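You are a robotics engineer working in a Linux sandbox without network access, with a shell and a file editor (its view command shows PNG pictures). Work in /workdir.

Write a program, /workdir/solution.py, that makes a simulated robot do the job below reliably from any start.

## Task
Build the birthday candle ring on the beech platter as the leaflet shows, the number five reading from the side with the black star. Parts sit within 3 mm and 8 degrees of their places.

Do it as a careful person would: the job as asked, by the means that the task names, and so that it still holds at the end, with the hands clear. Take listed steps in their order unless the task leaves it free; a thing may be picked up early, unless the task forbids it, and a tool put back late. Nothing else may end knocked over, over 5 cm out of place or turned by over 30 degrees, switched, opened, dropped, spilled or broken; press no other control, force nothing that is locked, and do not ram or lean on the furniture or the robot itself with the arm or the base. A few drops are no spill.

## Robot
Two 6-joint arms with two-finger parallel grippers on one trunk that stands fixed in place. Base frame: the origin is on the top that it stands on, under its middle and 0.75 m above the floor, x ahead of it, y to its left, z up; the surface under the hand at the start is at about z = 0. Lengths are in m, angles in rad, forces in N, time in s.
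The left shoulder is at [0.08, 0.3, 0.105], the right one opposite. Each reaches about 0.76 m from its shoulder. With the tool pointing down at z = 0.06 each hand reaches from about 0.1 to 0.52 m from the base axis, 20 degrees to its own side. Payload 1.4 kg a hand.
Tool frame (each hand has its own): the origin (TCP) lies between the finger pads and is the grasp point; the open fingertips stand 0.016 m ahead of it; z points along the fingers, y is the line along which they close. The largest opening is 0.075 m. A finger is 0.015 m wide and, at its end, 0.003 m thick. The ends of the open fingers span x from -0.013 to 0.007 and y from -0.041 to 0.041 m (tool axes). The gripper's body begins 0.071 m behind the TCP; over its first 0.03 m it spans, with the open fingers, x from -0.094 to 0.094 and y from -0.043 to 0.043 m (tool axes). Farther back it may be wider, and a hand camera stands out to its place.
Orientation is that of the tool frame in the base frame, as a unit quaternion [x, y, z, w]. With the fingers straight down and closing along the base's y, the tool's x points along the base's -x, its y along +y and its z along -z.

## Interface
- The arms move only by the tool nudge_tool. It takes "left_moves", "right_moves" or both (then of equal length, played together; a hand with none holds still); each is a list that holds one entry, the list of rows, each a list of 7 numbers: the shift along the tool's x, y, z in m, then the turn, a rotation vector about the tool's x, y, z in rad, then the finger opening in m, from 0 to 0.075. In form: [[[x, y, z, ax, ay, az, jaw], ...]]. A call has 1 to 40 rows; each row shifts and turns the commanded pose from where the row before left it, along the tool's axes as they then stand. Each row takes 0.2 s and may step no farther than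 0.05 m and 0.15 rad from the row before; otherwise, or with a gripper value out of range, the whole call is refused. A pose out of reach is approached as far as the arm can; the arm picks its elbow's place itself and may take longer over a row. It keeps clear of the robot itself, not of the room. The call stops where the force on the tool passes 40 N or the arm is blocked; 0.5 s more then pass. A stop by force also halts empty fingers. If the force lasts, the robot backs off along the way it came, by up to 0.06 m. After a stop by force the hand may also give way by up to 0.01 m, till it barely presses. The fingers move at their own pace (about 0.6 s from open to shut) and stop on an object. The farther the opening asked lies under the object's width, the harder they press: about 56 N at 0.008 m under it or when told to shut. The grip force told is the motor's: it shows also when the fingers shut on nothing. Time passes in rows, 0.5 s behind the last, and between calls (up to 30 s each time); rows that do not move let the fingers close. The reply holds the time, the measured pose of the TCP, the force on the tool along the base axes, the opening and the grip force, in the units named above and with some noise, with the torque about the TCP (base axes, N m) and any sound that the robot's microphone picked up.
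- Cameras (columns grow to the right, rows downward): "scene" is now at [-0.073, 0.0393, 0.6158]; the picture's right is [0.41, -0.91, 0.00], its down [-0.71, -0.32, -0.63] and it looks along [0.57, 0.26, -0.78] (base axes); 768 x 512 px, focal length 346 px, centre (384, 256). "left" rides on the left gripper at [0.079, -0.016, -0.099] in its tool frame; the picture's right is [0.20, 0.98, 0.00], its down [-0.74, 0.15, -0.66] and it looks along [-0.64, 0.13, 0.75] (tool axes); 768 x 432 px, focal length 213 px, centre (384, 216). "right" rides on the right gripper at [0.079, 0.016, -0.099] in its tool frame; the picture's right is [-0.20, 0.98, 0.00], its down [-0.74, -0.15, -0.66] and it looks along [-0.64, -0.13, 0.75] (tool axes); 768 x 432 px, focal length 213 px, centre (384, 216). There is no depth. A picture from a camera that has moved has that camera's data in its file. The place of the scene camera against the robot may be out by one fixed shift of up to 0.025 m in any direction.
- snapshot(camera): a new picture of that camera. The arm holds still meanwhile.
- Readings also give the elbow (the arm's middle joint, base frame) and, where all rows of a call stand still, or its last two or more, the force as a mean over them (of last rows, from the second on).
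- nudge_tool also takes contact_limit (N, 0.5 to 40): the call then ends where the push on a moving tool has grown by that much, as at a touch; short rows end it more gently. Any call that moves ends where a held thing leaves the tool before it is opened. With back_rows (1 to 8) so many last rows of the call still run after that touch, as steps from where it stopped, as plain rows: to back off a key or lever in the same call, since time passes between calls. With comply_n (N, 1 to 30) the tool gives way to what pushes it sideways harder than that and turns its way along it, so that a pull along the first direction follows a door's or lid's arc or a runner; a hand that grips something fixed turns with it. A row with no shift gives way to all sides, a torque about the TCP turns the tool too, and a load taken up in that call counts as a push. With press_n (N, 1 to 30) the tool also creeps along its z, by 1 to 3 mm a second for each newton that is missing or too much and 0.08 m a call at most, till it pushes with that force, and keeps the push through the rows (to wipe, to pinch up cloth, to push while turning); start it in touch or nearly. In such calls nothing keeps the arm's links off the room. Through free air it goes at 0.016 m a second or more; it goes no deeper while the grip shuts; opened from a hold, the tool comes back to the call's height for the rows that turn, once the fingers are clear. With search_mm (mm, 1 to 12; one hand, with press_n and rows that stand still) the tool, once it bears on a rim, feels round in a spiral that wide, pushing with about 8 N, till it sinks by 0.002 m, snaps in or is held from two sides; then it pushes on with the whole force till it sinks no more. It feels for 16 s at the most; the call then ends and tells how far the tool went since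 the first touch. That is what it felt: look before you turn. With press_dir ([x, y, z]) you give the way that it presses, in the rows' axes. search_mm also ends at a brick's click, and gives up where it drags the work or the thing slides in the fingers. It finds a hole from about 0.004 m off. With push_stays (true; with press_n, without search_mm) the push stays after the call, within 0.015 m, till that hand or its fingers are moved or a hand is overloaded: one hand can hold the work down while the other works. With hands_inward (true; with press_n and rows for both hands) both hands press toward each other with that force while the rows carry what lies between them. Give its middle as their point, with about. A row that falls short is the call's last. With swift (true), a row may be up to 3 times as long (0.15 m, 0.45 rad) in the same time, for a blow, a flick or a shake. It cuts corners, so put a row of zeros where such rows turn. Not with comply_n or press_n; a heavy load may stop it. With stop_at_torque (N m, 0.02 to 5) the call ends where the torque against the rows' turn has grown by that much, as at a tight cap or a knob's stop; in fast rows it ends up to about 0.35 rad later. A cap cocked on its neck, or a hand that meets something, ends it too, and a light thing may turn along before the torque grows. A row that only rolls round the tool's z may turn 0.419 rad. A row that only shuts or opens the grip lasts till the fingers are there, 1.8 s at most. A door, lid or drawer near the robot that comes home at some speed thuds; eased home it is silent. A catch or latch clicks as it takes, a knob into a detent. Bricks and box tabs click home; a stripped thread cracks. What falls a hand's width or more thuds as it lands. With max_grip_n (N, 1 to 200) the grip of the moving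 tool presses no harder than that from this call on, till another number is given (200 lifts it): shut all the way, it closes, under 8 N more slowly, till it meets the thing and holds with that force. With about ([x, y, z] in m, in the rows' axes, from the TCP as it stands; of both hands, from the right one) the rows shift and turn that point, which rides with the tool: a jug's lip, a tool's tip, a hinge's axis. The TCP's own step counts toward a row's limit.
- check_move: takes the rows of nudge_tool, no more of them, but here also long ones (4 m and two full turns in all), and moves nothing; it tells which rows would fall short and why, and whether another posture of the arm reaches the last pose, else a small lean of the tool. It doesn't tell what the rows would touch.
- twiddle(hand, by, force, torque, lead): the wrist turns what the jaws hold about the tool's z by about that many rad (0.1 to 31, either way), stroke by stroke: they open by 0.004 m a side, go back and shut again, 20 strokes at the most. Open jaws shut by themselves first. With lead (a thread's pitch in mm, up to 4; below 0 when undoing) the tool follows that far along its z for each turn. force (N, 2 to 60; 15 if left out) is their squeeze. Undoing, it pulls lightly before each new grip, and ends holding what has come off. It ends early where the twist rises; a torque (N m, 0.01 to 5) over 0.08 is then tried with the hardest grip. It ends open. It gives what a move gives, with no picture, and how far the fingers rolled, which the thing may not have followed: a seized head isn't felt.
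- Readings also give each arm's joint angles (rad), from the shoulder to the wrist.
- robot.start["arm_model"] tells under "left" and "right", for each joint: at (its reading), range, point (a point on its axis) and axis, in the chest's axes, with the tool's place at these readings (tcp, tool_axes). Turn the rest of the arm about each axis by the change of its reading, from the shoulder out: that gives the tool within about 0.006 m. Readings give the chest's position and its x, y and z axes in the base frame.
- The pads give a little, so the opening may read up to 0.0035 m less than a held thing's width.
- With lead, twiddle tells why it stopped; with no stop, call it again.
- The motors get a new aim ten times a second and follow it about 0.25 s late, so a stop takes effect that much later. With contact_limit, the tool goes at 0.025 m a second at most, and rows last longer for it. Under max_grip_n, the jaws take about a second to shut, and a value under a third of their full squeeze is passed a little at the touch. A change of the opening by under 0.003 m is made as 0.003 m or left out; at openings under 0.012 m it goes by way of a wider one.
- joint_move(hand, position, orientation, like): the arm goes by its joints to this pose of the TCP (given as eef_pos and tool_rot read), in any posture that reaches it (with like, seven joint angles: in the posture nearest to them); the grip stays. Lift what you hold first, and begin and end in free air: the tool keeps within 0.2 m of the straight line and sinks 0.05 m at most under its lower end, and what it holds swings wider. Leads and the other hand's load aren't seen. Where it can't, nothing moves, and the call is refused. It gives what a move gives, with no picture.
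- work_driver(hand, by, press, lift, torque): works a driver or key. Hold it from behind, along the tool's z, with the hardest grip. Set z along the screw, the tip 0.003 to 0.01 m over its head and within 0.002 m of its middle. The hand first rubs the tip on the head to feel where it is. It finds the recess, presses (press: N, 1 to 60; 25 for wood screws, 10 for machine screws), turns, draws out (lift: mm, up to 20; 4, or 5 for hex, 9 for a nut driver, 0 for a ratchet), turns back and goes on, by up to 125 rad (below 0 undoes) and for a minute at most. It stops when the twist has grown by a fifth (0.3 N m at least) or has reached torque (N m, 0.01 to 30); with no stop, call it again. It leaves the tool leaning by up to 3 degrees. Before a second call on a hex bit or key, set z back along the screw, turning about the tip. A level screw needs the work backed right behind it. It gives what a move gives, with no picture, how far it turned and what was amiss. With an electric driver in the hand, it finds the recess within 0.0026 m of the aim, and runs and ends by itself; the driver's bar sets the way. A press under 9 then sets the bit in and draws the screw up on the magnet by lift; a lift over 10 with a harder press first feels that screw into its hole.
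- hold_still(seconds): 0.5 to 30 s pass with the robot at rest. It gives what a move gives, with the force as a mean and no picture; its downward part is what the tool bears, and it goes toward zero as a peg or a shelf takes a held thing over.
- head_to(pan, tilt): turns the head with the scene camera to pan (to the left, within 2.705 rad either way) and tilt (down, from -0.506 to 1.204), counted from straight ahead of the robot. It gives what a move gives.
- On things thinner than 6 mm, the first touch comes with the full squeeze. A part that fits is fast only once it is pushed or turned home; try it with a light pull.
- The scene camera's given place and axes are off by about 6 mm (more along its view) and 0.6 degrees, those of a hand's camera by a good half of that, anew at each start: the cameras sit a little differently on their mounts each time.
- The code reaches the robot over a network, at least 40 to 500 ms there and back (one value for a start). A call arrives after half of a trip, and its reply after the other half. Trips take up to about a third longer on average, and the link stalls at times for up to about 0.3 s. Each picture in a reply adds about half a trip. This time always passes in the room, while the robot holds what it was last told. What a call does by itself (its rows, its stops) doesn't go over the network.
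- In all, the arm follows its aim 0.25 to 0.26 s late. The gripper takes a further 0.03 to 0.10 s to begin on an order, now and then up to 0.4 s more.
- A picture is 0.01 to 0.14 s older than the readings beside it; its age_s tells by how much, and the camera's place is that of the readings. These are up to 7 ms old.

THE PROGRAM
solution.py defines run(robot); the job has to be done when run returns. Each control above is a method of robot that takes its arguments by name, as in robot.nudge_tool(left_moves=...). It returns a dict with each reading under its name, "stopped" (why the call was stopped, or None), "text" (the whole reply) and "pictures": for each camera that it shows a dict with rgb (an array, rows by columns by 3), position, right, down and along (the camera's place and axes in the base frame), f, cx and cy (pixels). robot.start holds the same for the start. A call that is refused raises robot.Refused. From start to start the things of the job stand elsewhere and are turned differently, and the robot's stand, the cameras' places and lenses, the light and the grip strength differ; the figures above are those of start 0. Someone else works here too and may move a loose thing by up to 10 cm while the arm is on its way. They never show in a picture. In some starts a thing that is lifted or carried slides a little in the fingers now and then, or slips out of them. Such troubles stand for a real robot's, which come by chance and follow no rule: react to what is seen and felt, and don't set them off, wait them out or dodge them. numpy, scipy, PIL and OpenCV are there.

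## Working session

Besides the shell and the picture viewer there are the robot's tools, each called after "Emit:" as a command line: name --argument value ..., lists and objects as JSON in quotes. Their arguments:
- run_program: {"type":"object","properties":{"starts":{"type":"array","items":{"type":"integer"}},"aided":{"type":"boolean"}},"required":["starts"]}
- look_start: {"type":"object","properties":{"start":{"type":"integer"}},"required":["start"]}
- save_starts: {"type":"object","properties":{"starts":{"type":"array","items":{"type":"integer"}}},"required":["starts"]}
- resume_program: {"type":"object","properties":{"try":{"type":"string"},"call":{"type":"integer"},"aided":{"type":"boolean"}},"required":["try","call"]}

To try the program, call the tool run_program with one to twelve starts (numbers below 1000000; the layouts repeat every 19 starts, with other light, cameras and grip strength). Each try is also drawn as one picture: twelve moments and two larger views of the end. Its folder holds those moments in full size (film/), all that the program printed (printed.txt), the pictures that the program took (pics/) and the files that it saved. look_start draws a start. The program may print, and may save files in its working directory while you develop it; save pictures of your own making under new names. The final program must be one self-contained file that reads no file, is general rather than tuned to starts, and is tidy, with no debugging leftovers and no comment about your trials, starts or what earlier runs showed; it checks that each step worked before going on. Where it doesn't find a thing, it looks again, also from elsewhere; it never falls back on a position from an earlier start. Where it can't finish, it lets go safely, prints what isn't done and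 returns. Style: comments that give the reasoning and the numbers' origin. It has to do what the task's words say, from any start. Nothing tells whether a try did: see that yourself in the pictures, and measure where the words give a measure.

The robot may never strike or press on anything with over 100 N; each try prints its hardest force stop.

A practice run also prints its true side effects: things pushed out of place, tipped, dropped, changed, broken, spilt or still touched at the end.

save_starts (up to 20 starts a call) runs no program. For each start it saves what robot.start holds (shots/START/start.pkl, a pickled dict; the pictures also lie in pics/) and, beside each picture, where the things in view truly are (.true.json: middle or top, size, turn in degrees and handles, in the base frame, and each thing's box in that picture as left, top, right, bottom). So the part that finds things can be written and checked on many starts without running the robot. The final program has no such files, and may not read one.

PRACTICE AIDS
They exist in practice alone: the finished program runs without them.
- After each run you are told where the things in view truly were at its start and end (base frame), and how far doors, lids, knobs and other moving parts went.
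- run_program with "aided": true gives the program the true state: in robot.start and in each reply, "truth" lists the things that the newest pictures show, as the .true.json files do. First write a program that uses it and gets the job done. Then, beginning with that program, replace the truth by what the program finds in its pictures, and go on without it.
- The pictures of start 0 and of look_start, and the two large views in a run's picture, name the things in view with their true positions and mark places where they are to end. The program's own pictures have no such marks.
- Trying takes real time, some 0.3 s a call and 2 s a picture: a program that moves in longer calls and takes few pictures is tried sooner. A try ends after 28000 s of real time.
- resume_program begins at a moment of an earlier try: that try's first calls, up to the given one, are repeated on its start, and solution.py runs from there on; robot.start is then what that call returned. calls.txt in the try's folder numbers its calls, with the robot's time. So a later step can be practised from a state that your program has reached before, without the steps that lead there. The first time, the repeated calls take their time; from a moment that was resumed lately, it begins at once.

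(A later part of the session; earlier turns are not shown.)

```bash
cd /workdir && cat src/40_vision.py
```

```text
# ======================================================================================
# Pictures. Poses are measured by sliding a model's edges onto the picture's edges. That
# is good to a fraction of a pixel, and a pixel is 0.6 mm at the fingertips.
# ======================================================================================

def camera_of(picture):
    u, _, v = np.linalg.svd(np.array([picture["right"], picture["down"], picture["along"]]).T)
    return pose(picture["position"], u @ v)


class View:
    """A picture, its camera's pose and what the robot hides in it: the arms' balls and, for a
    hand's camera, that hand (mount: the camera in the tool's frame, gap: between its fingers)."""

    def __init__(self, picture, camera, balls=np.zeros((0, 4)), mount=None, gap=OPEN):
        self.rgb, self.f, self.centre = picture["rgb"], picture["f"], np.array([picture["cx"], picture["cy"]]) - 0.5
        self.camera, self.balls, self.mount, self.gap = camera, balls, mount, gap
        smooth = cv2.GaussianBlur(self.rgb.astype(np.float32), (0, 0), 0.6)
        grey = smooth.mean(2, keepdims=True)
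        self.image = grey + np.float32(1.8) * (smooth - grey)   # colour counts for more than shading
        # The lens's blur, from how much steeper the strongest edges are than after a blur of 2 pixels;
        # 1 is the usual lens, for which they are 2.8 times as steep.
        steep, soft = (np.hypot(*np.gradient(g)) for g in (grey[..., 0], cv2.GaussianBlur(grey, (0, 0), 1.9)))
        ratio = np.median((cv2.dilate(steep, np.ones((3, 3))) / (soft + 1e-3))[soft >= np.percentile(soft, 98)])
        self.blur = float(np.sqrt((2.8 ** 2 - 1) / (np.clip(ratio, 1.8, 3.2) ** 2 - 1)))

    @property
    def eye(self):
        return self.camera[:3, 3]

    def project(self, points):
        local = (points - self.eye) @ self.camera[:3, :3]
        return self.centre + self.f * local[..., :2] / np.maximum(local[..., 2:], 1e-4)

    def rays(self, pixels):
        flat = (pixels - self.centre) / self.f
        return np.concatenate([flat, np.ones_like(flat[..., :1])], -1) @ self.camera[:3, :3].T

    def inside(self, pixels):
        return ((pixels > 3) & (pixels < np.array(self.rgb.shape[1::-1]) - 4)).all(-1)

    def shows(self, points, bodies=()):
        """Which points are in the picture, and hidden neither by the robot nor by one of the bodies."""
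        shown = self.inside(self.project(points))
        ways, centres = points[shown] - self.eye, self.balls[:, :3] - self.eye
        along = np.clip(unit(ways) @ centres.T, 0, size(ways)[:, None])
        nearest = (centres ** 2).sum(1) - 2 * along * (unit(ways) @ centres.T) + along ** 2
        shown[shown] = (nearest > self.balls[:, 3] ** 2).all(1)
        if self.mount is not None:
            eye, local = self.mount[:3, 3], apply(self.mount @ inv(self.camera), points[shown])
            hidden = PALM_HULL.blocks(eye, local, 0)
            for side in (1, -1):
                flip, out = np.array([1, side, 1]), np.array([0, self.gap / 2, 0])
                for hull in FINGER_HULLS:
                    hidden |= hull.blocks(eye * flip - out, local * flip - out, 1.2 * MM)
            shown[shown] = ~hidden
        for body in bodies:
            if shown.any():
                shown[shown] = ~body.blocks(self.eye, points[shown])
        return shown

    def edges_of(self, body, others, spacing=2):
        """Points, `spacing` pixels apart, and directions of the body's edges that can be seen."""
        shape = body.shape
        towards = apply(inv(body.pose), self.eye) - shape.points
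        first, second = (towards * shape.first).sum(1) > 0, (towards * shape.second).sum(1) > 0
        k = np.flatnonzero((first != second) | (first & second & shape.corner))
        points = apply(body.pose, shape.points[k])
        cells = (np.clip(self.project(points), -9, 999) // spacing).astype(int)
        _, single = np.unique(cells @ (1, 1024), return_index=True)
        single = single[self.shows(points[single], [body, *(b for b in others if b is not body)])]
        return points[single], shape.directions[k[single]] @ body.pose[:3, :3].T

    def sample(self, image, pixels):
        columns, rows = np.moveaxis(pixels.astype(np.float32), -1, 0)
        return cv2.remap(image, columns, rows, cv2.INTER_LINEAR, borderMode=cv2.BORDER_REPLICATE)

    def match(self, points, directions, reach):
        """For each model edge: how many pixels aside the picture's likeliest edge lies (within about
        `reach`), how clear it is (0 to 1), and the pixels that the model's edge moves for each metre."""
        pixels = self.project(points)
        along = unit(self.project(points + 1e-4 * directions) - pixels)
        across = along[:, ::-1] * (1, -1)
        steps = np.arange(-np.ceil(2 * reach) - 1, np.ceil(2 * reach) + 1.1, 0.5)
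        lines = pixels[:, None] + steps[:, None] * across[:, None]
        profile = sum(self.sample(self.image, lines + k * along[:, None]) for k in (-1, 0, 1)) / 3
        slope = size(profile[:, 2:] - profile[:, :-2])
        peaks = (slope[:, 1:-1] >= slope[:, :-2]) & (slope[:, 1:-1] > slope[:, 2:])
        merit = peaks * np.sqrt(slope[:, 1:-1]) * np.exp(-0.5 * (steps[2:-2] / reach) ** 2)
        row, k = np.arange(len(points)), merit.argmax(1) + 1
        before, top, after = slope[row, k - 1], slope[row, k], slope[row, k + 1]
        offsets = steps[k + 1] + np.clip(0.25 * (before - after) / np.minimum(before - 2 * top + after, -1e-6), -0.3, 0.3)
        # Grain and noise give slopes of up to 4 % of the brightness a pixel, clear edges 19 % and more.
        clear = np.clip((self.blur * top / (profile[row, k + 1].mean(1) + 25) - 0.04) / 0.15, 0, 1) * peaks.any(1)
        local = (points - self.eye) @ self.camera[:3, :3]
        rates = np.c_[across, -(across * local[:, :2]).sum(1) / local[:, 2]] * self.f / local[:, 2:]
        return offsets, clear, rates @ self.camera[:3, :3].T


class Fit:
    """Moves a rigid set of edges from `start` until they lie on the pictures' edges.
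    sights: (view, points, directions), as the edges stand at `start`.
    guess, trust: the pose expected and its inverse covariance (for steps as in `nudged`).
    reaches: the search widths in pixels, one for each round.
    Gives pose, support (the share of the edges that found a clear match), count and information."""

    def __init__(self, sights, start, guess, trust, reaches):
        sights = [sight for sight in sights if len(sight[1])]
        self.pose, self.support, self.information = start, 0.0, np.zeros((6, 6))
        self.count = sum(len(points) for _, points, _ in sights)
        for reach in reaches if sights else ():
            moved, rows = self.pose @ inv(start), []
            for view, points, directions in sights:
                points = apply(moved, points)
                offsets, clear, rates = view.match(points, directions @ moved[:3, :3].T, reach)
                rows.append(np.c_[rates, np.cross(points - self.pose[:3, 3], rates), offsets, clear])
            rows = np.vstack(rows)
            J, offsets, clear = rows[:, :6], rows[:, 6], rows[:, 7]
            pull, weights = trust @ step_to(self.pose, guess), clear
            for _ in range(5):   # matches that disagree with the rest lose their weight
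                self.information = (J.T * weights) @ J * (2 / reach) ** 2
                step = np.linalg.solve(self.information + trust, J.T @ (weights * offsets) * (2 / reach) ** 2 + pull)
                misses = offsets - J @ step
                weights = clear / (1 + (misses / (0.4 * reach)) ** 2) ** 2
            self.pose = nudged(self.pose, step)
            self.support = float(np.mean(clear * np.exp(-0.5 * (misses / 0.6) ** 2)))


def trust_of(shift, turning):
    """Inverse covariance from standard deviations: mm along and degrees about the three axes."""
    return np.diag(np.r_[np.broadcast_to(shift, 3) * MM, np.broadcast_to(turning, 3) * DEG] ** -2.0)


COARSE, FINE = (10, 8, 6, 4, 3), (2.5, 2, 1.5, 1.5)


def landmarks(platter):
    """Two sets of pairs of points: inside and outside the board's rim; beside and on the star and the slot."""
    loop = BOARD.shape.prisms[0].loops[0]
    rim, side = along_loop(loop, 0.025)
    inward = unit(np.roll(loop, -1, 0) - loop)[side, ::-1] * (-1, 1)
    across = [(np.c_[rim + d * inward, np.full(len(rim), BOARD_TOP * MM)], np.c_[rim - d * inward, np.zeros(len(rim))])
              for d in (2 * MM, 7 * MM, 18 * MM)]
    dark = np.repeat([(*STAR.mean(0), PLATTER_TOP), (0, 0, SLOT_TOP)], 6, axis=0)
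    beside = dark + np.array([(*on_ring(a, 20), 0) for a in range(0, 720, 60)])
    return np.concatenate(across, 1), apply(platter.pose, np.array([beside, dark]) * MM)


def likely_cameras(view, platter, covariance, rng):
    """Poses, best first, under which the board's rim parts yellowish wood from grey and star and slot fall
    on black. That works from 40 pixels off, where the edges alone would lock onto the wrong neighbours."""
    rgb = np.log(cv2.GaussianBlur(view.rgb.astype(np.float32), (0, 0), 1.5) + 20)
    cues = [rgb[..., 1] - rgb[..., 2], rgb.mean(2) / 2]
    steps, root = np.zeros((1, 6)), np.linalg.cholesky(covariance)
    for spread in (1.5, 0.7, 0.5, 0.3, 0.2, 0.1):   # each round scatters about the best of the round before
        steps = steps[rng.integers(0, min(len(steps), 40), 800)] + spread * rng.normal(size=(800, 6))
        moves = steps @ root.T
        cameras = pose(view.eye + moves[:, :3], Rotation.from_rotvec(moves[:, 3:]).as_matrix() @ view.camera[:3, :3])
        merit = -0.25 * (steps ** 2).sum(1)
        for cue, pairs in zip(cues, landmarks(platter)):
            local = np.array([apply(inv(cameras), points) for points in pairs])
            pixels = view.centre + view.f * local[..., :2] / np.maximum(local[..., 2:], 1e-4)
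            contrast = np.clip(view.sample(cue, pixels[0]) - view.sample(cue, pixels[1]), -0.3, 0.3)
            merit += (contrast * view.inside(pixels).all(0)).sum(1)
        order = np.argsort(-merit)
        steps = steps[order]
    return cameras[order]


def locate_camera(view, bodies, covariance, good_enough, held=None):
    """Corrects the view's camera by the edges of the bodies (board, platter, parts); covariance is that of its
    present pose. Starts afresh from other likely poses until the support is good enough. Returns the best Fit."""
    guess, trust, rng = view.camera, np.linalg.inv(covariance), np.random.default_rng(0)
    standing = [body for body in bodies if body is not held]

    def fitted(camera, reaches, spacing):
        view.camera = camera
        edges = [np.vstack(column) for column in zip(*(view.edges_of(body, bodies, spacing) for body in standing))]
        # Fit moves the edges, so the camera's prior and result are turned round.
        fit = Fit([(view, *edges)], camera, camera @ inv(guess) @ camera, trust, reaches)
        fit.pose, view.camera = camera @ inv(fit.pose) @ camera, guess
        return fit

    best = fitted(guess, COARSE[2:] + FINE[1:3], 5)
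    for _ in range(3):
        if best.support < good_enough:
            starts = likely_cameras(view, bodies[1], covariance, rng)[:40:10]
            fits = [fitted(start, COARSE[2:] + FINE[1:3], 5) for start in starts]
            best = max(best, *fits, key=lambda fit: fit.support)
    best = fitted(best.pose, FINE, 3)
    view.camera = best.pose
    return best


def finger_edges(mount, gap):
    """Points and directions, in the tool's frame, of the fingers' outlines as their camera sees them."""
    points, directions = [], []
    for side in (1, -1):
        lines = [[(FINGER_FRONT, thick, z) for z, _, thick in FINGER[[0, 2, 3]]]]
        if gap / 2 - side * mount[1, 3] > 0.006:   # the camera looks onto this finger's pad
            lines.append([(FINGER_FRONT, 0, 15.9), (-4.7, 0, 15.9), (-18.5, 0, 0), (-36.8, 1.35, -20), (-53.3, 2.5, -38)])
        for line in lines:
            line = (np.array(line) * MM + (0, gap / 2, 0)) * (1, side, 1)
            for a, b in zip(line, line[1:]):
                points.append(a + np.linspace(0.12, 0.88, 8)[:, None] * (b - a))
                directions.append(np.tile(unit(b - a), (8, 1)))
    return np.vstack(points), np.vstack(directions)
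```

```bash
cd /workdir && cat src/80_handling.py src/90_run.py
```

```text
# ======================================================================================
# Taking a part and putting it in. Part, hole and fingers are measured in one picture from
# close by, so that the errors of the camera's own pose drop out.
# ======================================================================================

GRIP_FORCE, WAX_GRIP_FORCE = 60, 35   # N: a hard grip keeps a tall part from pivoting; wax gets less
SEEK_FORCE, SEAT_FORCE, FIRM_FORCE = 7, 14, 27   # N: to find the hole, to seat a part, for a tight fit (up to 25 N)
HOVER = 1.5 * MM      # over the rim: so low that the way down adds little error
CARRY_HEIGHT = 0.025  # over a part's seat: clear of the deepest hole (16 mm) and of a neighbouring quarter (18 mm)


def measure(cell, part, view):
    """Fits a loose part anew. If it isn't where it was, it is struck off."""
    if part in cell.parts:
        others, best = [body for body in cell.bodies() if body is not part], None
        for T in either_end(part.kind, part.pose):
            for reaches in ((3, 2.5), (8, 6, 4, 3)):
                trial = Part(part.kind, T)
                support = refit(trial, [view], others, reaches).support
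                if best is None or support > best[0] + 0.1:   # it takes a clearly better fit to overturn what is known
                    best = support, trial
        if best[0] > 0.45 or best[0] > 0.25 and presence(best[1], view, others)[1] > 0.4:
            part.pose = best[1].pose
            return
        cell.lose(part)
    raise Trouble(f"the {part.kind.name} isn't where it was")


def in_axes(R, shift, turning):
    """trust_of for standard deviations that are given in the axes R."""
    both = np.kron(np.eye(2), R)
    return both @ trust_of(shift, turning) @ both.T


def set_grip(arm, T):
    arm.held.pose, arm.grip = T, inv(arm.tool) @ T


def fit_held(cell, arm, view, shift, pivot, reaches, standing=False):
    """Fits the held part. The flat pads centre it and square it; it can only shift between them
    (by about `shift` mm) and pivot about their closing line (by about `pivot` degrees)."""
    spot, hold = pose(arm.plan.spot), arm.plan.hold
    free = step_to(spot, arm.grip @ hold @ spot) * (1, 0, 1, 0, 1, 0)
    centre = arm.tool @ nudged(spot, free)
    pinched = Part(arm.held.kind, centre @ inv(hold @ spot))
    points, directions = view.edges_of(pinched, [body for body in cell.bodies() if body is not arm.held], 1.5)
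    trust = in_axes(arm.tool[:3, :3], (shift, 0.3, shift), (0.4, pivot, 0.4))
    trust[2, 2] += standing / (0.2 * MM) ** 2
    # Neighbouring edge points err alike, so a picture is worth about 25 of them.
    fit = Fit([(view, points, directions)], centre, centre, trust * max(len(points) / 25, 1), reaches)
    fit.pose = fit.pose @ inv(hold @ spot)
    return fit


def measure_held(cell, arm, view, standing=False):
    """One camera tells distance badly. So the grip is measured well only while the part stands at a known
    height; in the air it is merely trimmed, unless the part has clearly slid between the pads."""
    fit = fit_held(cell, arm, view, *((1, 1, (3,) + FINE) if standing else (0.2, 0.3, FINE[1:])), standing)
    slid = fit_held(cell, arm, view, 8, 20, COARSE + FINE, standing)
    if slid.support > fit.support + 0.12:
        fit = slid
    if fit.support > 0.25:
        set_grip(arm, fit.pose)


def measure_carrier(cell, place, view):
    """Fits the platter, and then the quarter or cup that the part goes into."""
    if place.on is None:
        return
    if not cell.track_platter([view]):
        raise Trouble("the platter isn't where it was")
    if place.on.part is None:
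        raise Trouble(f"the {place.on.name} isn't in its place")
    if place.on.part is not cell.platter:
        cell.track(place.on.part, [view], trust_of((0.5, 0.5, 0.02), (0.02, 0.02, 0.3)), FINE[1:])


def grasp(cell, plan, tool):
    """Goes down from over the part to this pose of the tool, closes, and measures how the part sits in the hand."""
    arm, part, start = plan.arm, plan.part, plan.part.pose
    arm.settle(shifted(tool, way_out(tool, part.kind, start)), 1.5 * MM)
    arm.feel(tool)
    arm.settle(tool, 0.8 * MM)
    arm.shut(WAX_GRIP_FORCE if part.kind is CANDLE else GRIP_FORCE)
    if not -4.5 * MM < arm.gap - plan.width < 2.5 * MM:
        arm.open(plan.width + PLAY)
        arm.slide(shifted(tool, way_out(tool, part.kind, start)))
        raise Trouble(f"the fingers didn't close on the {part.kind.name} as they should")
    arm.held, arm.plan, arm.jaw = part, plan, plan.width
    set_grip(arm, start)
    view = cell.look(arm)
    set_grip(arm, start)   # anew, as the picture has told better where the tool is
    measure_held(cell, arm, view, standing=True)


def take(cell, plan):
    arm, part, kind = plan.arm, plan.part, plan.part.kind
    cell.turn_to(arm)
    part.pose, arm.jaw, arm.target = plan.start, plan.width + PLAY, plan.start @ plan.hold
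    arm.travel(arm.joints(shifted(arm.target, way_out(arm.target, kind, part.pose))), arm.joints(arm.target))
    measure(cell, part, cell.look(arm))
    moved, tool = step_to(plan.start, part.pose), part.pose @ plan.hold
    if cell.lost or size(moved[:3]) > 6 * MM or size(moved[3:]) > 10 * DEG or \
            tool_costs(arm, tool[None], arm.jaw, kind, part.pose, cell.obstacles(part), LAST_SLACK)[0] == np.inf:
        raise Trouble("things lie otherwise than they seemed")
    plan.start = part.pose
    grasp(cell, plan, tool)
    if arm.slide(shifted(arm.tool, CARRY_HEIGHT * UP), 0.006):
        raise Trouble(f"the {kind.name} doesn't come up")


def best_spin(cell, arm, place):
    """The cost and pose of the held part's best way to stand in the place, with the grip as it truly is."""
    poses = place.pose @ place.kind.spins
    costs = tool_costs(arm, poses @ inv(arm.grip), arm.jaw + PLAY, place.kind, poses[0], cell.obstacles(), LAST_SLACK)
    return costs.min(), poses[costs.argmin()]


def seen_pose(cell, part, guesses, views, least_support):
    """Where the pictures show a part that should stand in its hole at one of the guesses; None if they
    don't, or show it upside down."""
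    others, trust = [body for body in cell.bodies() if body is not part], trust_of((0.3, 0.3, 3), (1, 1, 4))
    fits = [max((fit_part(Part(part.kind, T), views, others, trust, (4, 3) + FINE) for T in poses), key=lambda fit: fit.support)
            for poses in zip(*(either_end(part.kind, T) for T in guesses))]
    return fits[0].pose if fits[0].support > max(least_support, fits[-1].support - 0.03) else None


class Insertion:
    """Puts the held part in a place."""

    def __init__(self, cell, arm, place):
        self.cell, self.arm, self.place, self.part, self.spin = cell, arm, place, arm.held, None

    @property
    def home(self):
        return self.place.kind.alike(self.place.pose, self.spin)

    @property
    def height(self):
        return self.part.pose[2, 3] - self.home[2, 3]

    def tool_at(self, height, aside=np.zeros(3)):
        return shifted(self.home, height * UP + aside) @ inv(self.arm.grip)

    def feet(self):
        """The two ends of what has to go in, in the tool's frame."""
        half = self.part.shape.high[1] / 2 * (self.part.kind.turns == 1)
        return apply(self.arm.grip, np.array([(0, half, 0), (0, -half, 0)]))

    def look(self):
        view = self.cell.look(self.arm)
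        measure_held(self.cell, self.arm, view)
        measure_carrier(self.cell, self.place, view)

    def approach(self):
        """To just over the rim, by way of a stop higher up that shows whether the part has slid on the way.
        A quarter comes down 4 mm outside its place, as there are only 2 mm between it and its neighbours."""
        arm = self.arm
        aside = self.place.pose[:3, 0] * 4 * MM * (self.place.kind in QUARTERS and self.place.depth > 0)
        for _ in range(3):
            cost, self.spin = best_spin(self.cell, arm, self.place)
            if cost == np.inf:
                raise Trouble(f"the {self.part.kind.name} can't be put down as it is held")
            arm.target = self.tool_at(0)
            arm.travel(arm.joints(self.tool_at(CARRY_HEIGHT, aside)), arm.joints(arm.target))
            grip = arm.grip
            self.look()
            slid = step_to(grip, arm.grip)
            if size(slid[:3]) < 2 * MM and size(slid[3:]) < 3 * DEG:
                break
        arm.settle(self.tool_at(CARRY_HEIGHT, aside), 1 * MM, self.feet())
        arm.feel(self.tool_at(self.place.depth + 2 * HOVER, aside))

    def aim(self, aside):
        """Moves and looks in turn until the picture shows the foot over the hole, which has about 0.4 mm of
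        play. A small move is good to about as much."""
        for _ in range(3):
            self.arm.settle(self.tool_at(self.place.depth + HOVER, aside), 0.35 * MM, self.feet())
            self.look()
            if self.arm.miss(self.tool_at(self.height, aside), self.feet()) < (0.55 if self.place.depth else 2) * MM:
                return

    @property
    def has_entered(self):
        """A foot that is thought to be up to 3 mm in may still stand on the rim."""
        return self.height < max(self.place.depth - 4 * MM, 2.5 * MM)

    def sink(self, force):
        """Presses down until the part sinks no more."""
        for _ in range(4):
            before = self.height
            self.arm.press(force, 6)
            if self.height < 0 or before - self.height < 0.7 * MM:
                return

    def learn_from_rim(self):
        """While the foot stands on the rim, its height is known. That settles what one camera tells badly,
        the distance: the part is shifted along the line of sight to that height and fitted there."""
        arm, small = self.arm, self.part.kind not in QUARTERS   # perspective does this for the big quarters
        view = self.cell.look(arm)
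        measure_carrier(self.cell, self.place, view)
        if small:
            sight = self.part.pose[:3, 3] - view.eye
            set_grip(arm, shifted(self.part.pose, sight * np.clip(self.place.depth - self.height, -4 * MM, 4 * MM) / sight[2]))
        measure_held(self.cell, arm, view, standing=small)

    def drive_home(self):
        """Presses harder on a part that has entered, and returns that force. The wrist is soft, so a tipped
        hand also pushes sideways: it presses no harder than needed."""
        tipped, force = tilt_of(self.arm.tool) < 155 * DEG, SEEK_FORCE
        for harder in (SEAT_FORCE,) if tipped else (SEAT_FORCE, FIRM_FORCE):
            if self.height > 1 * MM or force == SEEK_FORCE and not tipped:
                force = harder
                self.sink(force)
        return force

    def push(self, insist):
        """Presses down, gently until the part has entered; returns whether it has.
        insist: with a good aim, press harder on the rim as well."""
        force = SEEK_FORCE
        self.sink(force)
        if self.place.depth and not self.has_entered:
            self.learn_from_rim()
            if insist and self.arm.miss(self.tool_at(self.height), self.feet()) < 0.6 * MM:
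                force = SEAT_FORCE
                self.sink(force)
        if self.place.depth and self.has_entered:
            force = max(force, self.drive_home())
        self.arm.ease(force)
        return self.has_entered and self.arm.miss(self.tool_at(self.height), self.feet()) < 5 * MM   # else it slid off

    def lift_to(self, height):
        self.arm.slide(shifted(self.arm.tool, (height - self.height) * UP), 0.004)

    def run(self):
        over_hole = False
        for attempt in range(10):
            try:
                if not over_hole:
                    self.approach()
                # If true aim doesn't do it, the aim goes round the hole in a widening spiral.
                self.aim(0.4 * MM * np.sqrt(max(attempt - 2, 0)) * turn(2, 2.4 * attempt)[:, 0])
            except Contact:
                if attempt > 2:
                    raise
                over_hole = False
                self.lift_to(CARRY_HEIGHT + 5 * MM)
                continue
            if self.push(attempt > 2) or not self.place.depth:
                return self.release()
            over_hole = not self.has_entered
            self.lift_to(self.place.depth + HOVER if over_hole else CARRY_HEIGHT)
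        raise Trouble(f"the {self.part.kind.name} doesn't go in")

    def release(self):
        """Lets go, draws back and sees whether the part stands in the place; if that isn't sure, it is struck
        off. A part that has jammed half way squares itself when let go, and is taken again and pressed home."""
        cell, arm, place, part = self.cell, self.arm, self.place, self.part
        try:
            for attempt in range(3):
                proud = self.height if self.height > 2 * MM else 0
                arm.open(arm.jaw + PLAY)
                part.pose = self.home
                arm.slide(shifted(arm.tool, way_out(arm.tool, part.kind, shifted(part.pose, proud * UP))), 0.008)
                view = cell.look(arm)
                if place not in cell.places:
                    return measure(cell, part, view)
                measure_carrier(cell, place, view)
                part.pose = self.home
                # From close by, a seated part has a support of 0.6 or more; chance likenesses stay under 0.5.
                seen = seen_pose(cell, part, [shifted(self.home, h * UP) for h in {0, proud / 2, proud}], [view], 0.5)
                if part not in cell.parts or seen is None:
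                    break
                if place.takes(seen):
                    part.pose = fit_part(part, [view], cell.bodies(), trust_of((0.7, 0.7, 0.1), (0.2, 0.2, 3)), FINE).pose
                    place.part, part.place = part, place
                    return
                if attempt == 2 or seen[2, 3] < self.home[2, 3] + 1.5 * MM:
                    break
                part.pose = seen
                grasp(cell, arm.plan, seen @ inv(arm.grip))
                self.sink(SEEK_FORCE)
                arm.ease(self.drive_home())
            raise Trouble("it isn't seen to stand as it should")
        except Trouble:
            if not arm.held:
                cell.lose(part)
            raise


def let_go(cell, arm):
    """Frees a hand after trouble: a held part goes back to where it was or to another resting place,
    and failing that is set down just where it is."""
    part = arm.held
    if part:
        places = [(0, resting_place(part.kind, arm.plan.start))] + resting_places(cell, part, cell.obstacles())
        for _, place in sorted(((cost + best_spin(cell, arm, place)[0], place) for cost, place in places), key=lambda p: p[0])[:3]:
            if arm.held:
                with suppress(Trouble):
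                    arm.rise()
                    Insertion(cell, arm, place).run()
    if arm.held:
        with suppress(Trouble):
            arm.press(SEEK_FORCE, 30)
            arm.ease(SEEK_FORCE)
        cell.lose(part)
    if arm.squeezing:
        arm.open(arm.jaw + PLAY)
    arm.rise()


# ======================================================================================
# The job
# ======================================================================================

def cheapest(cell, parts, place, without=(), **options):
    plans = [plan_move(cell, part, place, cell.obstacles(part, *without), **options) for part in parts]
    return min((plan for plan in plans if plan), key=lambda plan: plan.cost, default=None)


def choose(cell, place):
    """The next move toward filling the place: of the handiest part of its kind, or of a part that is in the way."""
    loose = [part for part in cell.parts if not part.place]
    skin = apply(place.pose, place.kind.skin)
    blocking = [part for part in loose if part.distance(skin, 0.01).min() < 2 * MM]
    fitting = [part for part in loose if part.kind is place.kind and all(other is part for other in blocking)]
    plan = cheapest(cell, fitting, place, detours=False)
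    if not plan or plan.cost > 2 * REGRASP_COST + 1:
        plan = cheapest(cell, fitting, place) or cheapest(cell, fitting, place, slack=MORE_SLACK)
    if not plan and not blocking:   # the fewest of the nearest parts without which there would be a way
        ends = [place.pose[:3, 3]] + [part.middle for part in fitting]
        near = sorted((part for part in loose if part not in fitting), key=lambda part: size(ends - part.middle).min())
        blocking = next((near[:count][::-1] for count in (1, 2, 3, 4)
                         if cheapest(cell, fitting, place, near[:count], slack=MORE_SLACK)), [])
    for part in blocking:
        plan = plan or cheapest(cell, [part], None) or cheapest(cell, [part], None, slack=MORE_SLACK)
    if not plan:
        for part in fitting + blocking:   # they may lie otherwise than they seem
            cell.lose(part)
        raise Trouble(f"the hands can't get at the {place.kind.name}")
    return plan


def fill(cell, place):
    """One attempt at one move toward filling the place."""
    cell.working.target = np.eye(4)
    try:
        if cell.lost or not any(part.kind is place.kind and not part.place for part in cell.parts):
            return cell.search()
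        plan = choose(cell, place)
        take(cell, plan)
        Insertion(cell, plan.arm, plan.place).run()
    except Trouble as trouble:
        print(f"{place.name}: {trouble}")
        cell.working.mishaps.append((cell.working.target, trouble.penalty))
        let_go(cell, cell.working)


def inspect(cell):
    """Looks at the finished ring from three sides and strikes off what isn't seen in its place."""
    cell.working.rise()
    views = cell.look_round(cell.working, 1.0 * (size((GROUND - cell.platter.middle)[:, :2]) < 0.12), 3)
    if not cell.track_platter(views):
        raise Trouble("the ring can't be checked")
    for place in cell.places:
        if place.part:
            seen = seen_pose(cell, place.part, [place.part.pose], views, 0.35)
            if seen is None or not place.takes(seen):
                cell.lose(place.part)


def build(cell):
    """Fills the places in their order, going back to any whose part has come out again."""
    attempts = {place: 0 for place in cell.places}
    cell.find_kit()
    while True:
        if all(place.part for place in cell.places):
            inspect(cell)
        place = next((place for place in cell.places if not place.part), None)
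        if place is None or attempts[place] == 12:
            return
        attempts[place] += 1
        fill(cell, place)


def run(robot):
    cell = Cell(robot)
    try:
        build(cell)
        cell.working.travel(PARKED[cell.working.hand])
    except (Trouble, robot.Refused) as trouble:
        print("stopped:", trouble)
    undone = [place.name for place in cell.places if not place.part]
    print("not done: " + ", ".join(undone) if undone else "the ring is built")
```

```bash
cd /workdir && cat src/70_planning.py src/60_arm.py
```

```text
# ======================================================================================
# Choosing a grasp: one hold on the part has to suit both where it lies and where it goes.
# Costs are in rough units of risk; 1 is about that of working with the hand tipped by 45 degrees.
# ======================================================================================

# Where on the pads the part is taken (tool x and z, mm) and what that costs: deeper holds better.
PAD_SPOTS = ((-3, 3, 0), (-2, 8.5, 0.15), (0, 11.5, 0.4), (1, 13.5, 1.0))
PLAY = 11 * MM        # the fingers open this much wider than the part, some five times the aim's error
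REGRASP_COST = 3.0
# Shares of the safety margins that a plan may use up if there is no other, and that a move may use up once begun.
MORE_SLACK, LAST_SLACK = 0.5, 0.8


class Holds:
    """All holds on a kind of part, as poses of the tool in the part's frame."""

    def __init__(self, kind):
        rows = [(pose(np.array(point) * MM, frame @ turn(2, side) @ turn(1, angle) @ FINGERS_DOWN) @ pose((-x * MM, 0, -z * MM)),
                 (x * MM, 0, z * MM), width * MM, cost + spot_cost)
                for point, frame, width, cost in kind.grips for side in ((0, np.pi) if kind.turns == 1 else (0,))
                for angle in np.arange(-180, 180, 7.5) * DEG for x, z, spot_cost in PAD_SPOTS]
        self.kind = kind
        self.tools, self.spots, self.widths, self.costs = (np.array(column) for column in zip(*rows))


def way_out(tools, kind, T):
    """The shift that takes the open fingers off a part at T: up, but in the plane of the pads."""
    across = tools[..., :3, 1]
    way = unit(UP - across * across[..., 2:])
    tips = apply(tools, np.array([(FINGER_FRONT, 0, 15.9), (-4.7, 0, 15.9)]) * MM)[..., 2].min(-1)
    return way * np.maximum(apply(T, kind.skin)[:, 2].max() + 8 * MM - tips, 25 * MM)[..., None]


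def tool_costs(arm, tools, jaw, kind, T, bodies, slack):
    """The cost of working on the part at T with the tool at each of the poses; inf where it can't be done.
    slack: the share of the safety margins that may be used up."""
    tilts = np.pi - tilt_of(tools)
    costs = np.where(tilts < (70 + 10 * slack) * DEG, (tilts / (45 * DEG)) ** 2, np.inf)
    k = np.flatnonzero(costs < np.inf)
    out = way_out(tools[k], kind, T)
    q = np.array([arm.joints(shifted(tools[k], share * out)) for share in (0, 0.5, 1)])
    room = arm.calibration.room(q).min(0)
    # Joints that are nearly in line or near a limit follow small corrections badly.
    costs[k] += np.where(room > JOINT_SPARE * (1 - slack), np.maximum(1 - room / 0.25, 0) ** 2 + 0.3 * q[0, :, 4] ** 2, np.inf)
    for mishap, penalty in arm.mishaps:   # another try had better be made another way
        alike = np.einsum("nij,ij->n", tools[k, :3, :3], mishap[:3, :3]) > 1 + 2 * np.cos(20 * DEG)
        costs[k] += penalty * (alike & (size(tools[k, :3, 3] - mishap[:3, 3]) < 0.03))
    q, k = q[:, costs[k] < np.inf], k[costs[k] < np.inf]
    for stage in range(3):
        if len(k):
            gap = arm.clearance(q[stage], jaw, bodies + [Body(kind.shape, T)] * (stage == 0), other=PARKED[arm.other.hand])
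            free = gap > -2 * MM * slack
            costs[k] += np.where(free, np.maximum(1 - gap / (4 * MM), 0) ** 2 * (1.5 if stage == 0 else 0.5), np.inf)
            q, k = q[:, free], k[free]
    return costs


def hold_costs(arm, holds, T, bodies, wanted, slack):
    """For each wanted hold, the least cost over the part's symmetries, and the part's pose that has it."""
    poses = T @ holds.kind.spins
    costs = np.full((len(holds.tools), len(poses)), np.inf)
    for width in np.unique(holds.widths[wanted]):
        k = wanted & (holds.widths == width)
        tools = (poses @ holds.tools[k, None]).reshape(-1, 4, 4)
        costs[k] = tool_costs(arm, tools, width + PLAY, holds.kind, T, bodies, slack).reshape(-1, len(poses))
    return costs.min(1), poses[costs.argmin(1)]


class Plan:
    """With this arm and hold, the part is taken at the pose `start` and put down in the place."""

    def __init__(self, cost, part, arm, holds, k, start, place):
        self.cost, self.part, self.arm, self.start, self.place = cost, part, arm, start, place
        self.hold, self.spot, self.width = holds.tools[k], holds.spots[k], holds.widths[k]


def resting_place(kind, T):
    """The pose T as a place; it is as deep as the rack's hole, if it lies in one."""
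    racked = any(size((T - seat)[:3, 3]) < 3 * MM for seat in kind.seats)
    depth = height_map(T[None, :3, 3] + (0.009, 0, 0), [BOARD], 0)[0] / MM - BOARD_TOP if racked else 0
    return Place("rack" if racked else "top", kind, T, depth)


def resting_places(cell, part, bodies):
    """Where a part may be put down to be taken anew, with what that costs: its rack, or free stretches of the top."""
    kind, places = part.kind, []
    yaws = np.arange(0, 360 / kind.turns, 45) * DEG
    for seat in kind.seats:
        if is_free(kind, seat[None], bodies)[0] and len(places) < 4:
            places += [(0.5, resting_place(kind, seat @ level(yaw=yaw))) for yaw in ((0, np.pi) if kind is FIVE else yaws)]
    spots = np.mgrid[-0.24:0.12:0.01, -0.32:0.33:0.01, 0:1].reshape(3, -1).T
    ring = np.insert(circle(1)[::3], 2, 0, axis=1) * (size((kind.shape.high - kind.shape.low)[:2]) / 2 + 0.008)
    heights = height_map((spots[:, None] + np.r_[ring, ring / 2]).reshape(-1, 3), [BOARD], 0).reshape(len(spots), -1)
    spots[:, 2] = heights[:, 0]
    spots = spots[(np.ptp(heights, axis=1) == 0) & (heights[:, 0] <= BOARD_TOP * MM)]
    room = np.min([body.distance(spots + 0.012 * UP, 0.15) for body in bodies if body is not BOARD], 0) - size(ring[0])
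    for arm in cell.arms * 2 * (kind is not CANDLE):   # a candle would topple or roll
        reach = size((spots - apply(cell.base, ARM_BASE[arm.hand]))[:, :2])
        merit = np.where(room > 0.005, np.minimum(room, 0.04) - 0.25 * np.abs(reach - 0.33), -np.inf)
        if len(spots) and merit.max() > -0.05:
            spot = spots[merit.argmax()]
            room = np.minimum(room, size(spots - spot) - 0.08)
            for k, rest in enumerate(kind.rests):
                places += [(0 if kind in QUARTERS else 1 + (k > 0), resting_place(kind, level(*spot, yaw) @ rest))
                           for yaw in (yaws if abs(rest[2, 2]) > 0.99 else np.arange(0, 360, 45) * DEG)]
    return places


def plan_move(cell, part, place, bodies, detours=True, slack=0.0):
    """The first move of the cheapest way that brings the part to the place (None: to any resting
    place), if need be by way of up to three resting places. None if there is no way."""
    holds, arms = Holds(part.kind), cell.arms
    base = np.array([holds.costs + cell.handicap(arm) for arm in arms])

    def costs_at(T, wanted):
        return [np.array(column) for column in zip(*(hold_costs(arm, holds, T, bodies, k, slack) for arm, k in zip(arms, wanted)))]

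    def plan(costs, target):
        a, k = np.unravel_index(costs.argmin(), costs.shape)
        return Plan(costs[a, k], part, arms[a], holds, k, starts[a, k], target)

    everywhere = base < np.inf
    taking, starts = costs_at(part.pose, everywhere)
    if taking.min() == np.inf:
        return None
    plans = [plan(base + taking + costs_at(place.pose, taking < np.inf)[0], place)] if place else []
    if not place or detours and plans[0].cost > base.min() + 2 * REGRASP_COST:
        ending = costs_at(place.pose, everywhere)[0] if place else None
        rests = [(cost + REGRASP_COST, rest) for cost, rest in resting_places(cell, part, bodies)
                 if size(step_to(rest.pose, part.pose) * (1, 1, 1, 0.05, 0.05, 0.05)) > 0.02]
        # One resting place needs only the holds that suit the start or the end, which is much quicker.
        for wanted in ((taking < np.inf) | (ending < np.inf), everywhere) if place else (taking < np.inf,):
            there = [costs_at(rest.pose, wanted)[0] for _, rest in rests]
            onward = [cost + ((base + costs + ending).min() if place else 0) for (cost, _), costs in zip(rests, there)]
            for _ in range(2 * (wanted is everywhere)):
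                onward = [min(best, cost + min((base + costs + other).min() + more for other, more in zip(there, onward)))
                          for (cost, _), costs, best in zip(rests, there, onward)]
            plans += [plan(base + taking + costs + more, rest) for costs, more, (_, rest) in zip(there, onward, rests)]
            if any(plan.cost < np.inf for plan in plans):
                break
    return min((plan for plan in plans if plan.cost < np.inf), key=lambda plan: plan.cost, default=None)


# ======================================================================================
# Moving an arm
# ======================================================================================

class Trouble(Exception):
    """A step didn't go as planned; the part is looked for and tried again.
    penalty: what it adds to the cost of working that way once more."""

    penalty = 1


class Contact(Trouble):
    def __init__(self):
        super().__init__("the hand met something")


class NoWay(Trouble):
    penalty = 20


FAR = 0.02              # more room than this is as good as any
TALLEST = 0.095         # a candle in its rack, with the wick
ROOM_ON_THE_WAY = 0.012  # the tool trails its command, which cuts corners by about this much
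JOINT_SPARE = 0.05      # rad that plans keep from the limits, for corrections
STIFFNESS = 3 / MM       # newtons for each metre that the command lies below what the tool touches
TOUCH = 10              # N; lower contact limits are set off by the joints' friction
PARKED = {"left": np.array([1.6, -0.25, 1.5, 1.48, 0, 0]), "right": np.array([-1.6, -0.25, 1.5, 1.48, 0, 0])}


class Arm:
    """Every move is reckoned from the pose that was last read. The command differs from that by no more
    than friction holds back (1 to 2 mm), so errors don't add up, whatever a stop has done to the command."""

    def __init__(self, cell, hand):
        self.cell, self.hand, self.calibration = cell, hand, Calibration(hand, np.eye(4))
        self.jaw, self.held, self.plan, self.grip = OPEN, None, None, None   # grip: the held part's pose in the tool's frame
        self.trim = np.zeros(6)   # what the last picture showed beyond the calibration; holds nearby only
        self.target, self.mishaps = np.eye(4), []   # the tool's pose for the work at hand; (such poses, penalty) that failed
        self.q, self.pictures, self.cast, self.squeezing = np.zeros(6), 0, np.zeros(2), False

    def read_joints(self, q):
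        """The arm stays behind while the swing motor crosses its backlash."""
        self.calibration.slack = np.clip(self.calibration.slack - (q[0] - self.q[0]), -BACKLASH, BACKLASH)
        self.q = q

    def read(self, reply):
        self.read_joints(joints_for(self.hand, read_pose(reply, self.hand)))
        self.gap, self.force = reply[self.hand + "_finger_gap"], np.array(reply[self.hand + "_contact_force"])

    @property
    def other(self):
        return self.cell.arms[self is self.cell.arms[0]]

    @property
    def tool(self):
        return nudged(self.calibration.frames(self.q)[-1], self.trim)

    def joints(self, T):
        return self.calibration.joints(T)

    def balls(self, q, jaw, load=None):
        """The links' balls and the hand's, with those of a load (given in the tool's frame), at joint angles q."""
        frames, hand = self.calibration.frames(q), hand_balls(self.hand, jaw)
        links = [moved_balls(frame, balls) for frame, balls in zip(frames, LINK_BALLS)]
        return links, moved_balls(frames[-1], hand if load is None else np.r_[load, hand])

    def load(self):
        if self.held:
            points = apply(self.grip, self.held.kind.skin[::12])
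            return np.c_[points, np.full(len(points), 1 * MM)]

    def clearance(self, q, jaw, bodies, load=None, other=None):
        """The room that is left at each row of joint angles; other: the other arm's joint angles."""
        links, hand = self.balls(q, jaw, load)
        moving = np.concatenate([links[2], links[3], hand], 1)
        coarse = np.concatenate([hand[:, :-len(PALM_BALLS) - 1:10], hand[:, -len(PALM_BALLS) - 1:]], 1)
        others, other_hand = self.other.balls(self.other.q if other is None else other, self.other.jaw)
        others = np.vstack([*others, other_hand[::10], other_hand[-len(PALM_BALLS) - 1:]])
        return np.min([self.cell.clearance(moving, bodies),
                       pair_clearance(coarse, np.concatenate(links[:2], 1)) + 0.002,
                       pair_clearance(np.concatenate([*links[1:], coarse], 1), others) - 0.013], axis=0)

    def send(self, poses, **options):
        """Runs through poses as the robot reads them, from where the tool is. Returns why it stopped, if it did."""
        rows = rows_along([tool_pose(self.hand, self.q), *poses], 0 if self.squeezing else self.jaw)
        for k in range(0, len(rows), 40):
            reply = self.cell.call("nudge_tool", **{self.hand + "_moves": [rows[k:k + 40]]}, **options)
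            if self.held and self.gap < self.jaw - 5 * MM:   # the pads give by up to 3.5 mm
                part, self.held = self.held, None
                self.cell.lose(part)
                raise Trouble(f"the {part.kind.name} has slipped out")
            if reply["stopped"]:
                return reply["stopped"]

    def stay(self, rows, **options):
        return self.send([tool_pose(self.hand, self.q)] * rows, **options)

    def shut(self, force):
        self.squeezing = True
        self.stay(3, max_grip_n=force)

    def open(self, opening):
        self.held, self.squeezing, self.jaw = None, False, min(opening, OPEN)
        self.stay(2)

    def press(self, force, rows, **options):
        """Goes straight down, by 3 mm a row or more, until the tool bears on something with this force."""
        below = tool_pose(self.hand, self.joints(nudged(shifted(self.tool, -0.01 * UP), -self.trim)))
        way = unit((inv(tool_pose(self.hand, self.q)) @ below)[:3, 3])
        self.stay(rows, press_n=force, press_dir=[float(v) for v in way], **options)

    def ease(self, force):
        """Takes back a push of this force."""
        self.slide(shifted(self.tool, force / STIFFNESS * UP))

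    def slide(self, T, pace=0.012, **options):
        """Straight to the true pose T, at `pace` metres a row."""
        goal = self.joints(nudged(T, -self.trim))
        if joint_room(goal) < 0.005:
            raise Trouble("out of reach")
        swing = goal[0] - self.q[0]
        if abs(swing) > 0.0005:   # less is 0.2 mm at the tool, and not worth crossing the backlash for
            goal[0] += self.calibration.slack + BACKLASH * np.sign(swing)
        return self.send(straight(tool_pose(self.hand, self.q), tool_pose(self.hand, goal), pace, 0.08)[1:], **options)

    def feel(self, T):
        """Straight to T, but no farther than a touch. A stop that friction caused lets the next call go on.
        A free move ends up to 3 mm off."""
        for _ in range(4):
            before = self.tool
            stopped = self.slide(T, 0.005, contact_limit=TOUCH)
            if not stopped or size(step_to(before, self.tool)[:3]) < 1.5 * MM:
                break
        if size(step_to(self.tool, T)[:3]) > (2 if stopped else 6) * MM:
            raise Contact()

    def miss(self, T, points):
        """How far the points (in the tool's frame) are from where they would be with the tool at T; height counts less."""
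        return size((apply(T, points) - apply(self.tool, points)) * (1, 1, 0.3)).max()

    def settle(self, T, within, points=np.zeros((1, 3))):
        """Brings the tool to T. The joints stick and slip, so full corrections of under 1.5 mm would hunt about the goal."""
        for _ in range(6):
            miss, step = self.miss(T, points), step_to(self.tool, T)
            if miss < within and size(step[3:]) < 0.8 * DEG:
                return
            if self.slide(nudged(self.tool, step * (1 if miss > 1.5 * MM else 0.7))) or self.force[2] > 1.5 * TOUCH:
                raise Contact()

    def raised(self, q, lift):
        """Joint angles with the TCP higher up. Where the joints need it, the hand tips about the TCP, in the
        arm's plane, and comes in toward the shoulder."""
        if not lift:
            return q
        tips, inward = np.mgrid[-20 * DEG:70 * DEG:2.5 * DEG, 0:0.09:0.004].reshape(2, -1)
        tool, plane = tool_pose(self.hand, q), turn(2, q[0])
        up = joints_for(self.hand, pose(tool[:3, 3] + lift * UP - inward[:, None] * plane[:, 0],
                                        plane @ turn(1, -tips) @ plane.T @ tool[:3, :3]))
        lack = np.maximum(JOINT_SPARE - joint_room(up), 0)
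        return up[np.argmin(lack / 0.001 + np.abs(tips) / (30 * DEG) + inward / 0.01)]

    def path(self, stops, pace):
        """Joint angles on straight lines between the stops, close enough for rows of nudge_tool."""
        legs = []
        for a, b in zip(stops, stops[1:]):
            poses = tool_pose(self.hand, np.linspace(a, b, 9))
            steps = np.array([step_to(A, B) for A, B in zip(poses, poses[1:])])
            count = 8 * max(size(steps[:, :3]).max() / pace, size(steps[:, 3:]).max() / (4 * pace))
            legs.append(np.linspace(a, b, int(count) + 2)[1:])
        return np.vstack(legs)

    def is_barred(self, path):
        """Whether the robot would halt on these joint angles to keep the arm off its own body."""
        poses = tool_pose(self.hand, path[np.linspace(0, len(path) - 1, min(len(path), 40)).round().astype(int)])
        rows = rows_along([tool_pose(self.hand, self.q), *poses], self.jaw)
        return "robot's body" in self.cell.robot.check_move(**{self.hand + "_moves": [rows]})["text"]

    def routes(self, goal):
        """Stops on free ways to the goal: arcs, the lowest first, and then detours by random postures."""
        bodies, load, rng = self.cell.obstacles(), self.load(), np.random.default_rng(0)
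        ends = self.clearance(np.array([self.q, goal]), self.jaw, bodies, load) - 1 * MM
        heights = (0, 0.025, 0.05, 0.08, 0.12)
        lifts = sorted(((a, b) for a in heights for b in heights),   # tight ends are best left and reached steeply
                       key=lambda pair: sum(pair) + 0.06 * np.sum((ends < ROOM_ON_THE_WAY) & (np.array(pair) == 0)))
        tips = self.calibration.frames(np.array([self.q, goal]))[-1][:, :3, 3]
        if not self.held and size((tips[0] - tips[1])[:2]) > 0.04:   # things may have been moved: over them all is safest
            lifts.insert(0, np.maximum(TALLEST + 0.03 - tips[:, 2], 0))
        for k in range(len(lifts) + 120):
            a, b = lifts[k] if k < len(lifts) else rng.uniform(0, 0.1, 2)
            vias = [self.raised(self.q, a), self.raised(goal, b)]
            if k >= len(lifts):
                middle = (self.q + goal + PARKED[self.hand] * (0, 2, 2, 2, 0, 0)) / (2, 4, 4, 4, 4, 2)
                vias.insert(1, self.raised(np.clip(middle + rng.normal(0, 0.3, 6), JOINT_MIN, JOINT_MAX), 0.01))
            stops = [self.q, *vias, goal]
            path = self.path(stops, 0.012)
            tips = tool_pose(self.hand, path)[:, :3, 3]
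            # Next to the ends there may be little room, but it has to grow on the way.
            needed = np.minimum(ends[0] + 0.12 * size(tips - tips[0]), ends[1] + 0.12 * size(tips - tips[-1]))
            if (self.clearance(path, self.jaw, bodies, load) >= np.minimum(needed, ROOM_ON_THE_WAY)).all():
                yield stops

    def travel(self, goal, *onward):
        """To the joint angles `goal`, by a way on which the robot also lets the arm go onward."""
        for stops in islice(self.routes(goal), 8):
            if not self.is_barred(self.path([*stops, *onward], 0.024)):
                break
        else:
            raise NoWay(f"there is no free way for the {self.hand} arm")
        if np.abs(goal - self.q).max() > 0.02:
            self.trim = np.zeros(6)
            stopped = self.send(tool_pose(self.hand, self.path(stops, 0.024)))
            miss = step_to(tool_pose(self.hand, self.q), tool_pose(self.hand, goal))
            if stopped or size(miss[:3]) > 0.015 or size(miss[3:]) > 5 * DEG:
                raise NoWay(f"the {self.hand} arm didn't get there ({stopped})")

    def rise(self):
        """Takes the fingertips, or what they hold, straight up to above all loose parts."""
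        lift = min(TALLEST + 0.012 - self.balls(self.q, self.jaw, self.load())[1][:, 2].min(), 0.1)
        if lift > 0.005:
            self.send(tool_pose(self.hand, self.path([self.raised(self.q, h) for h in np.linspace(0, lift, 5)], 0.01)))
```

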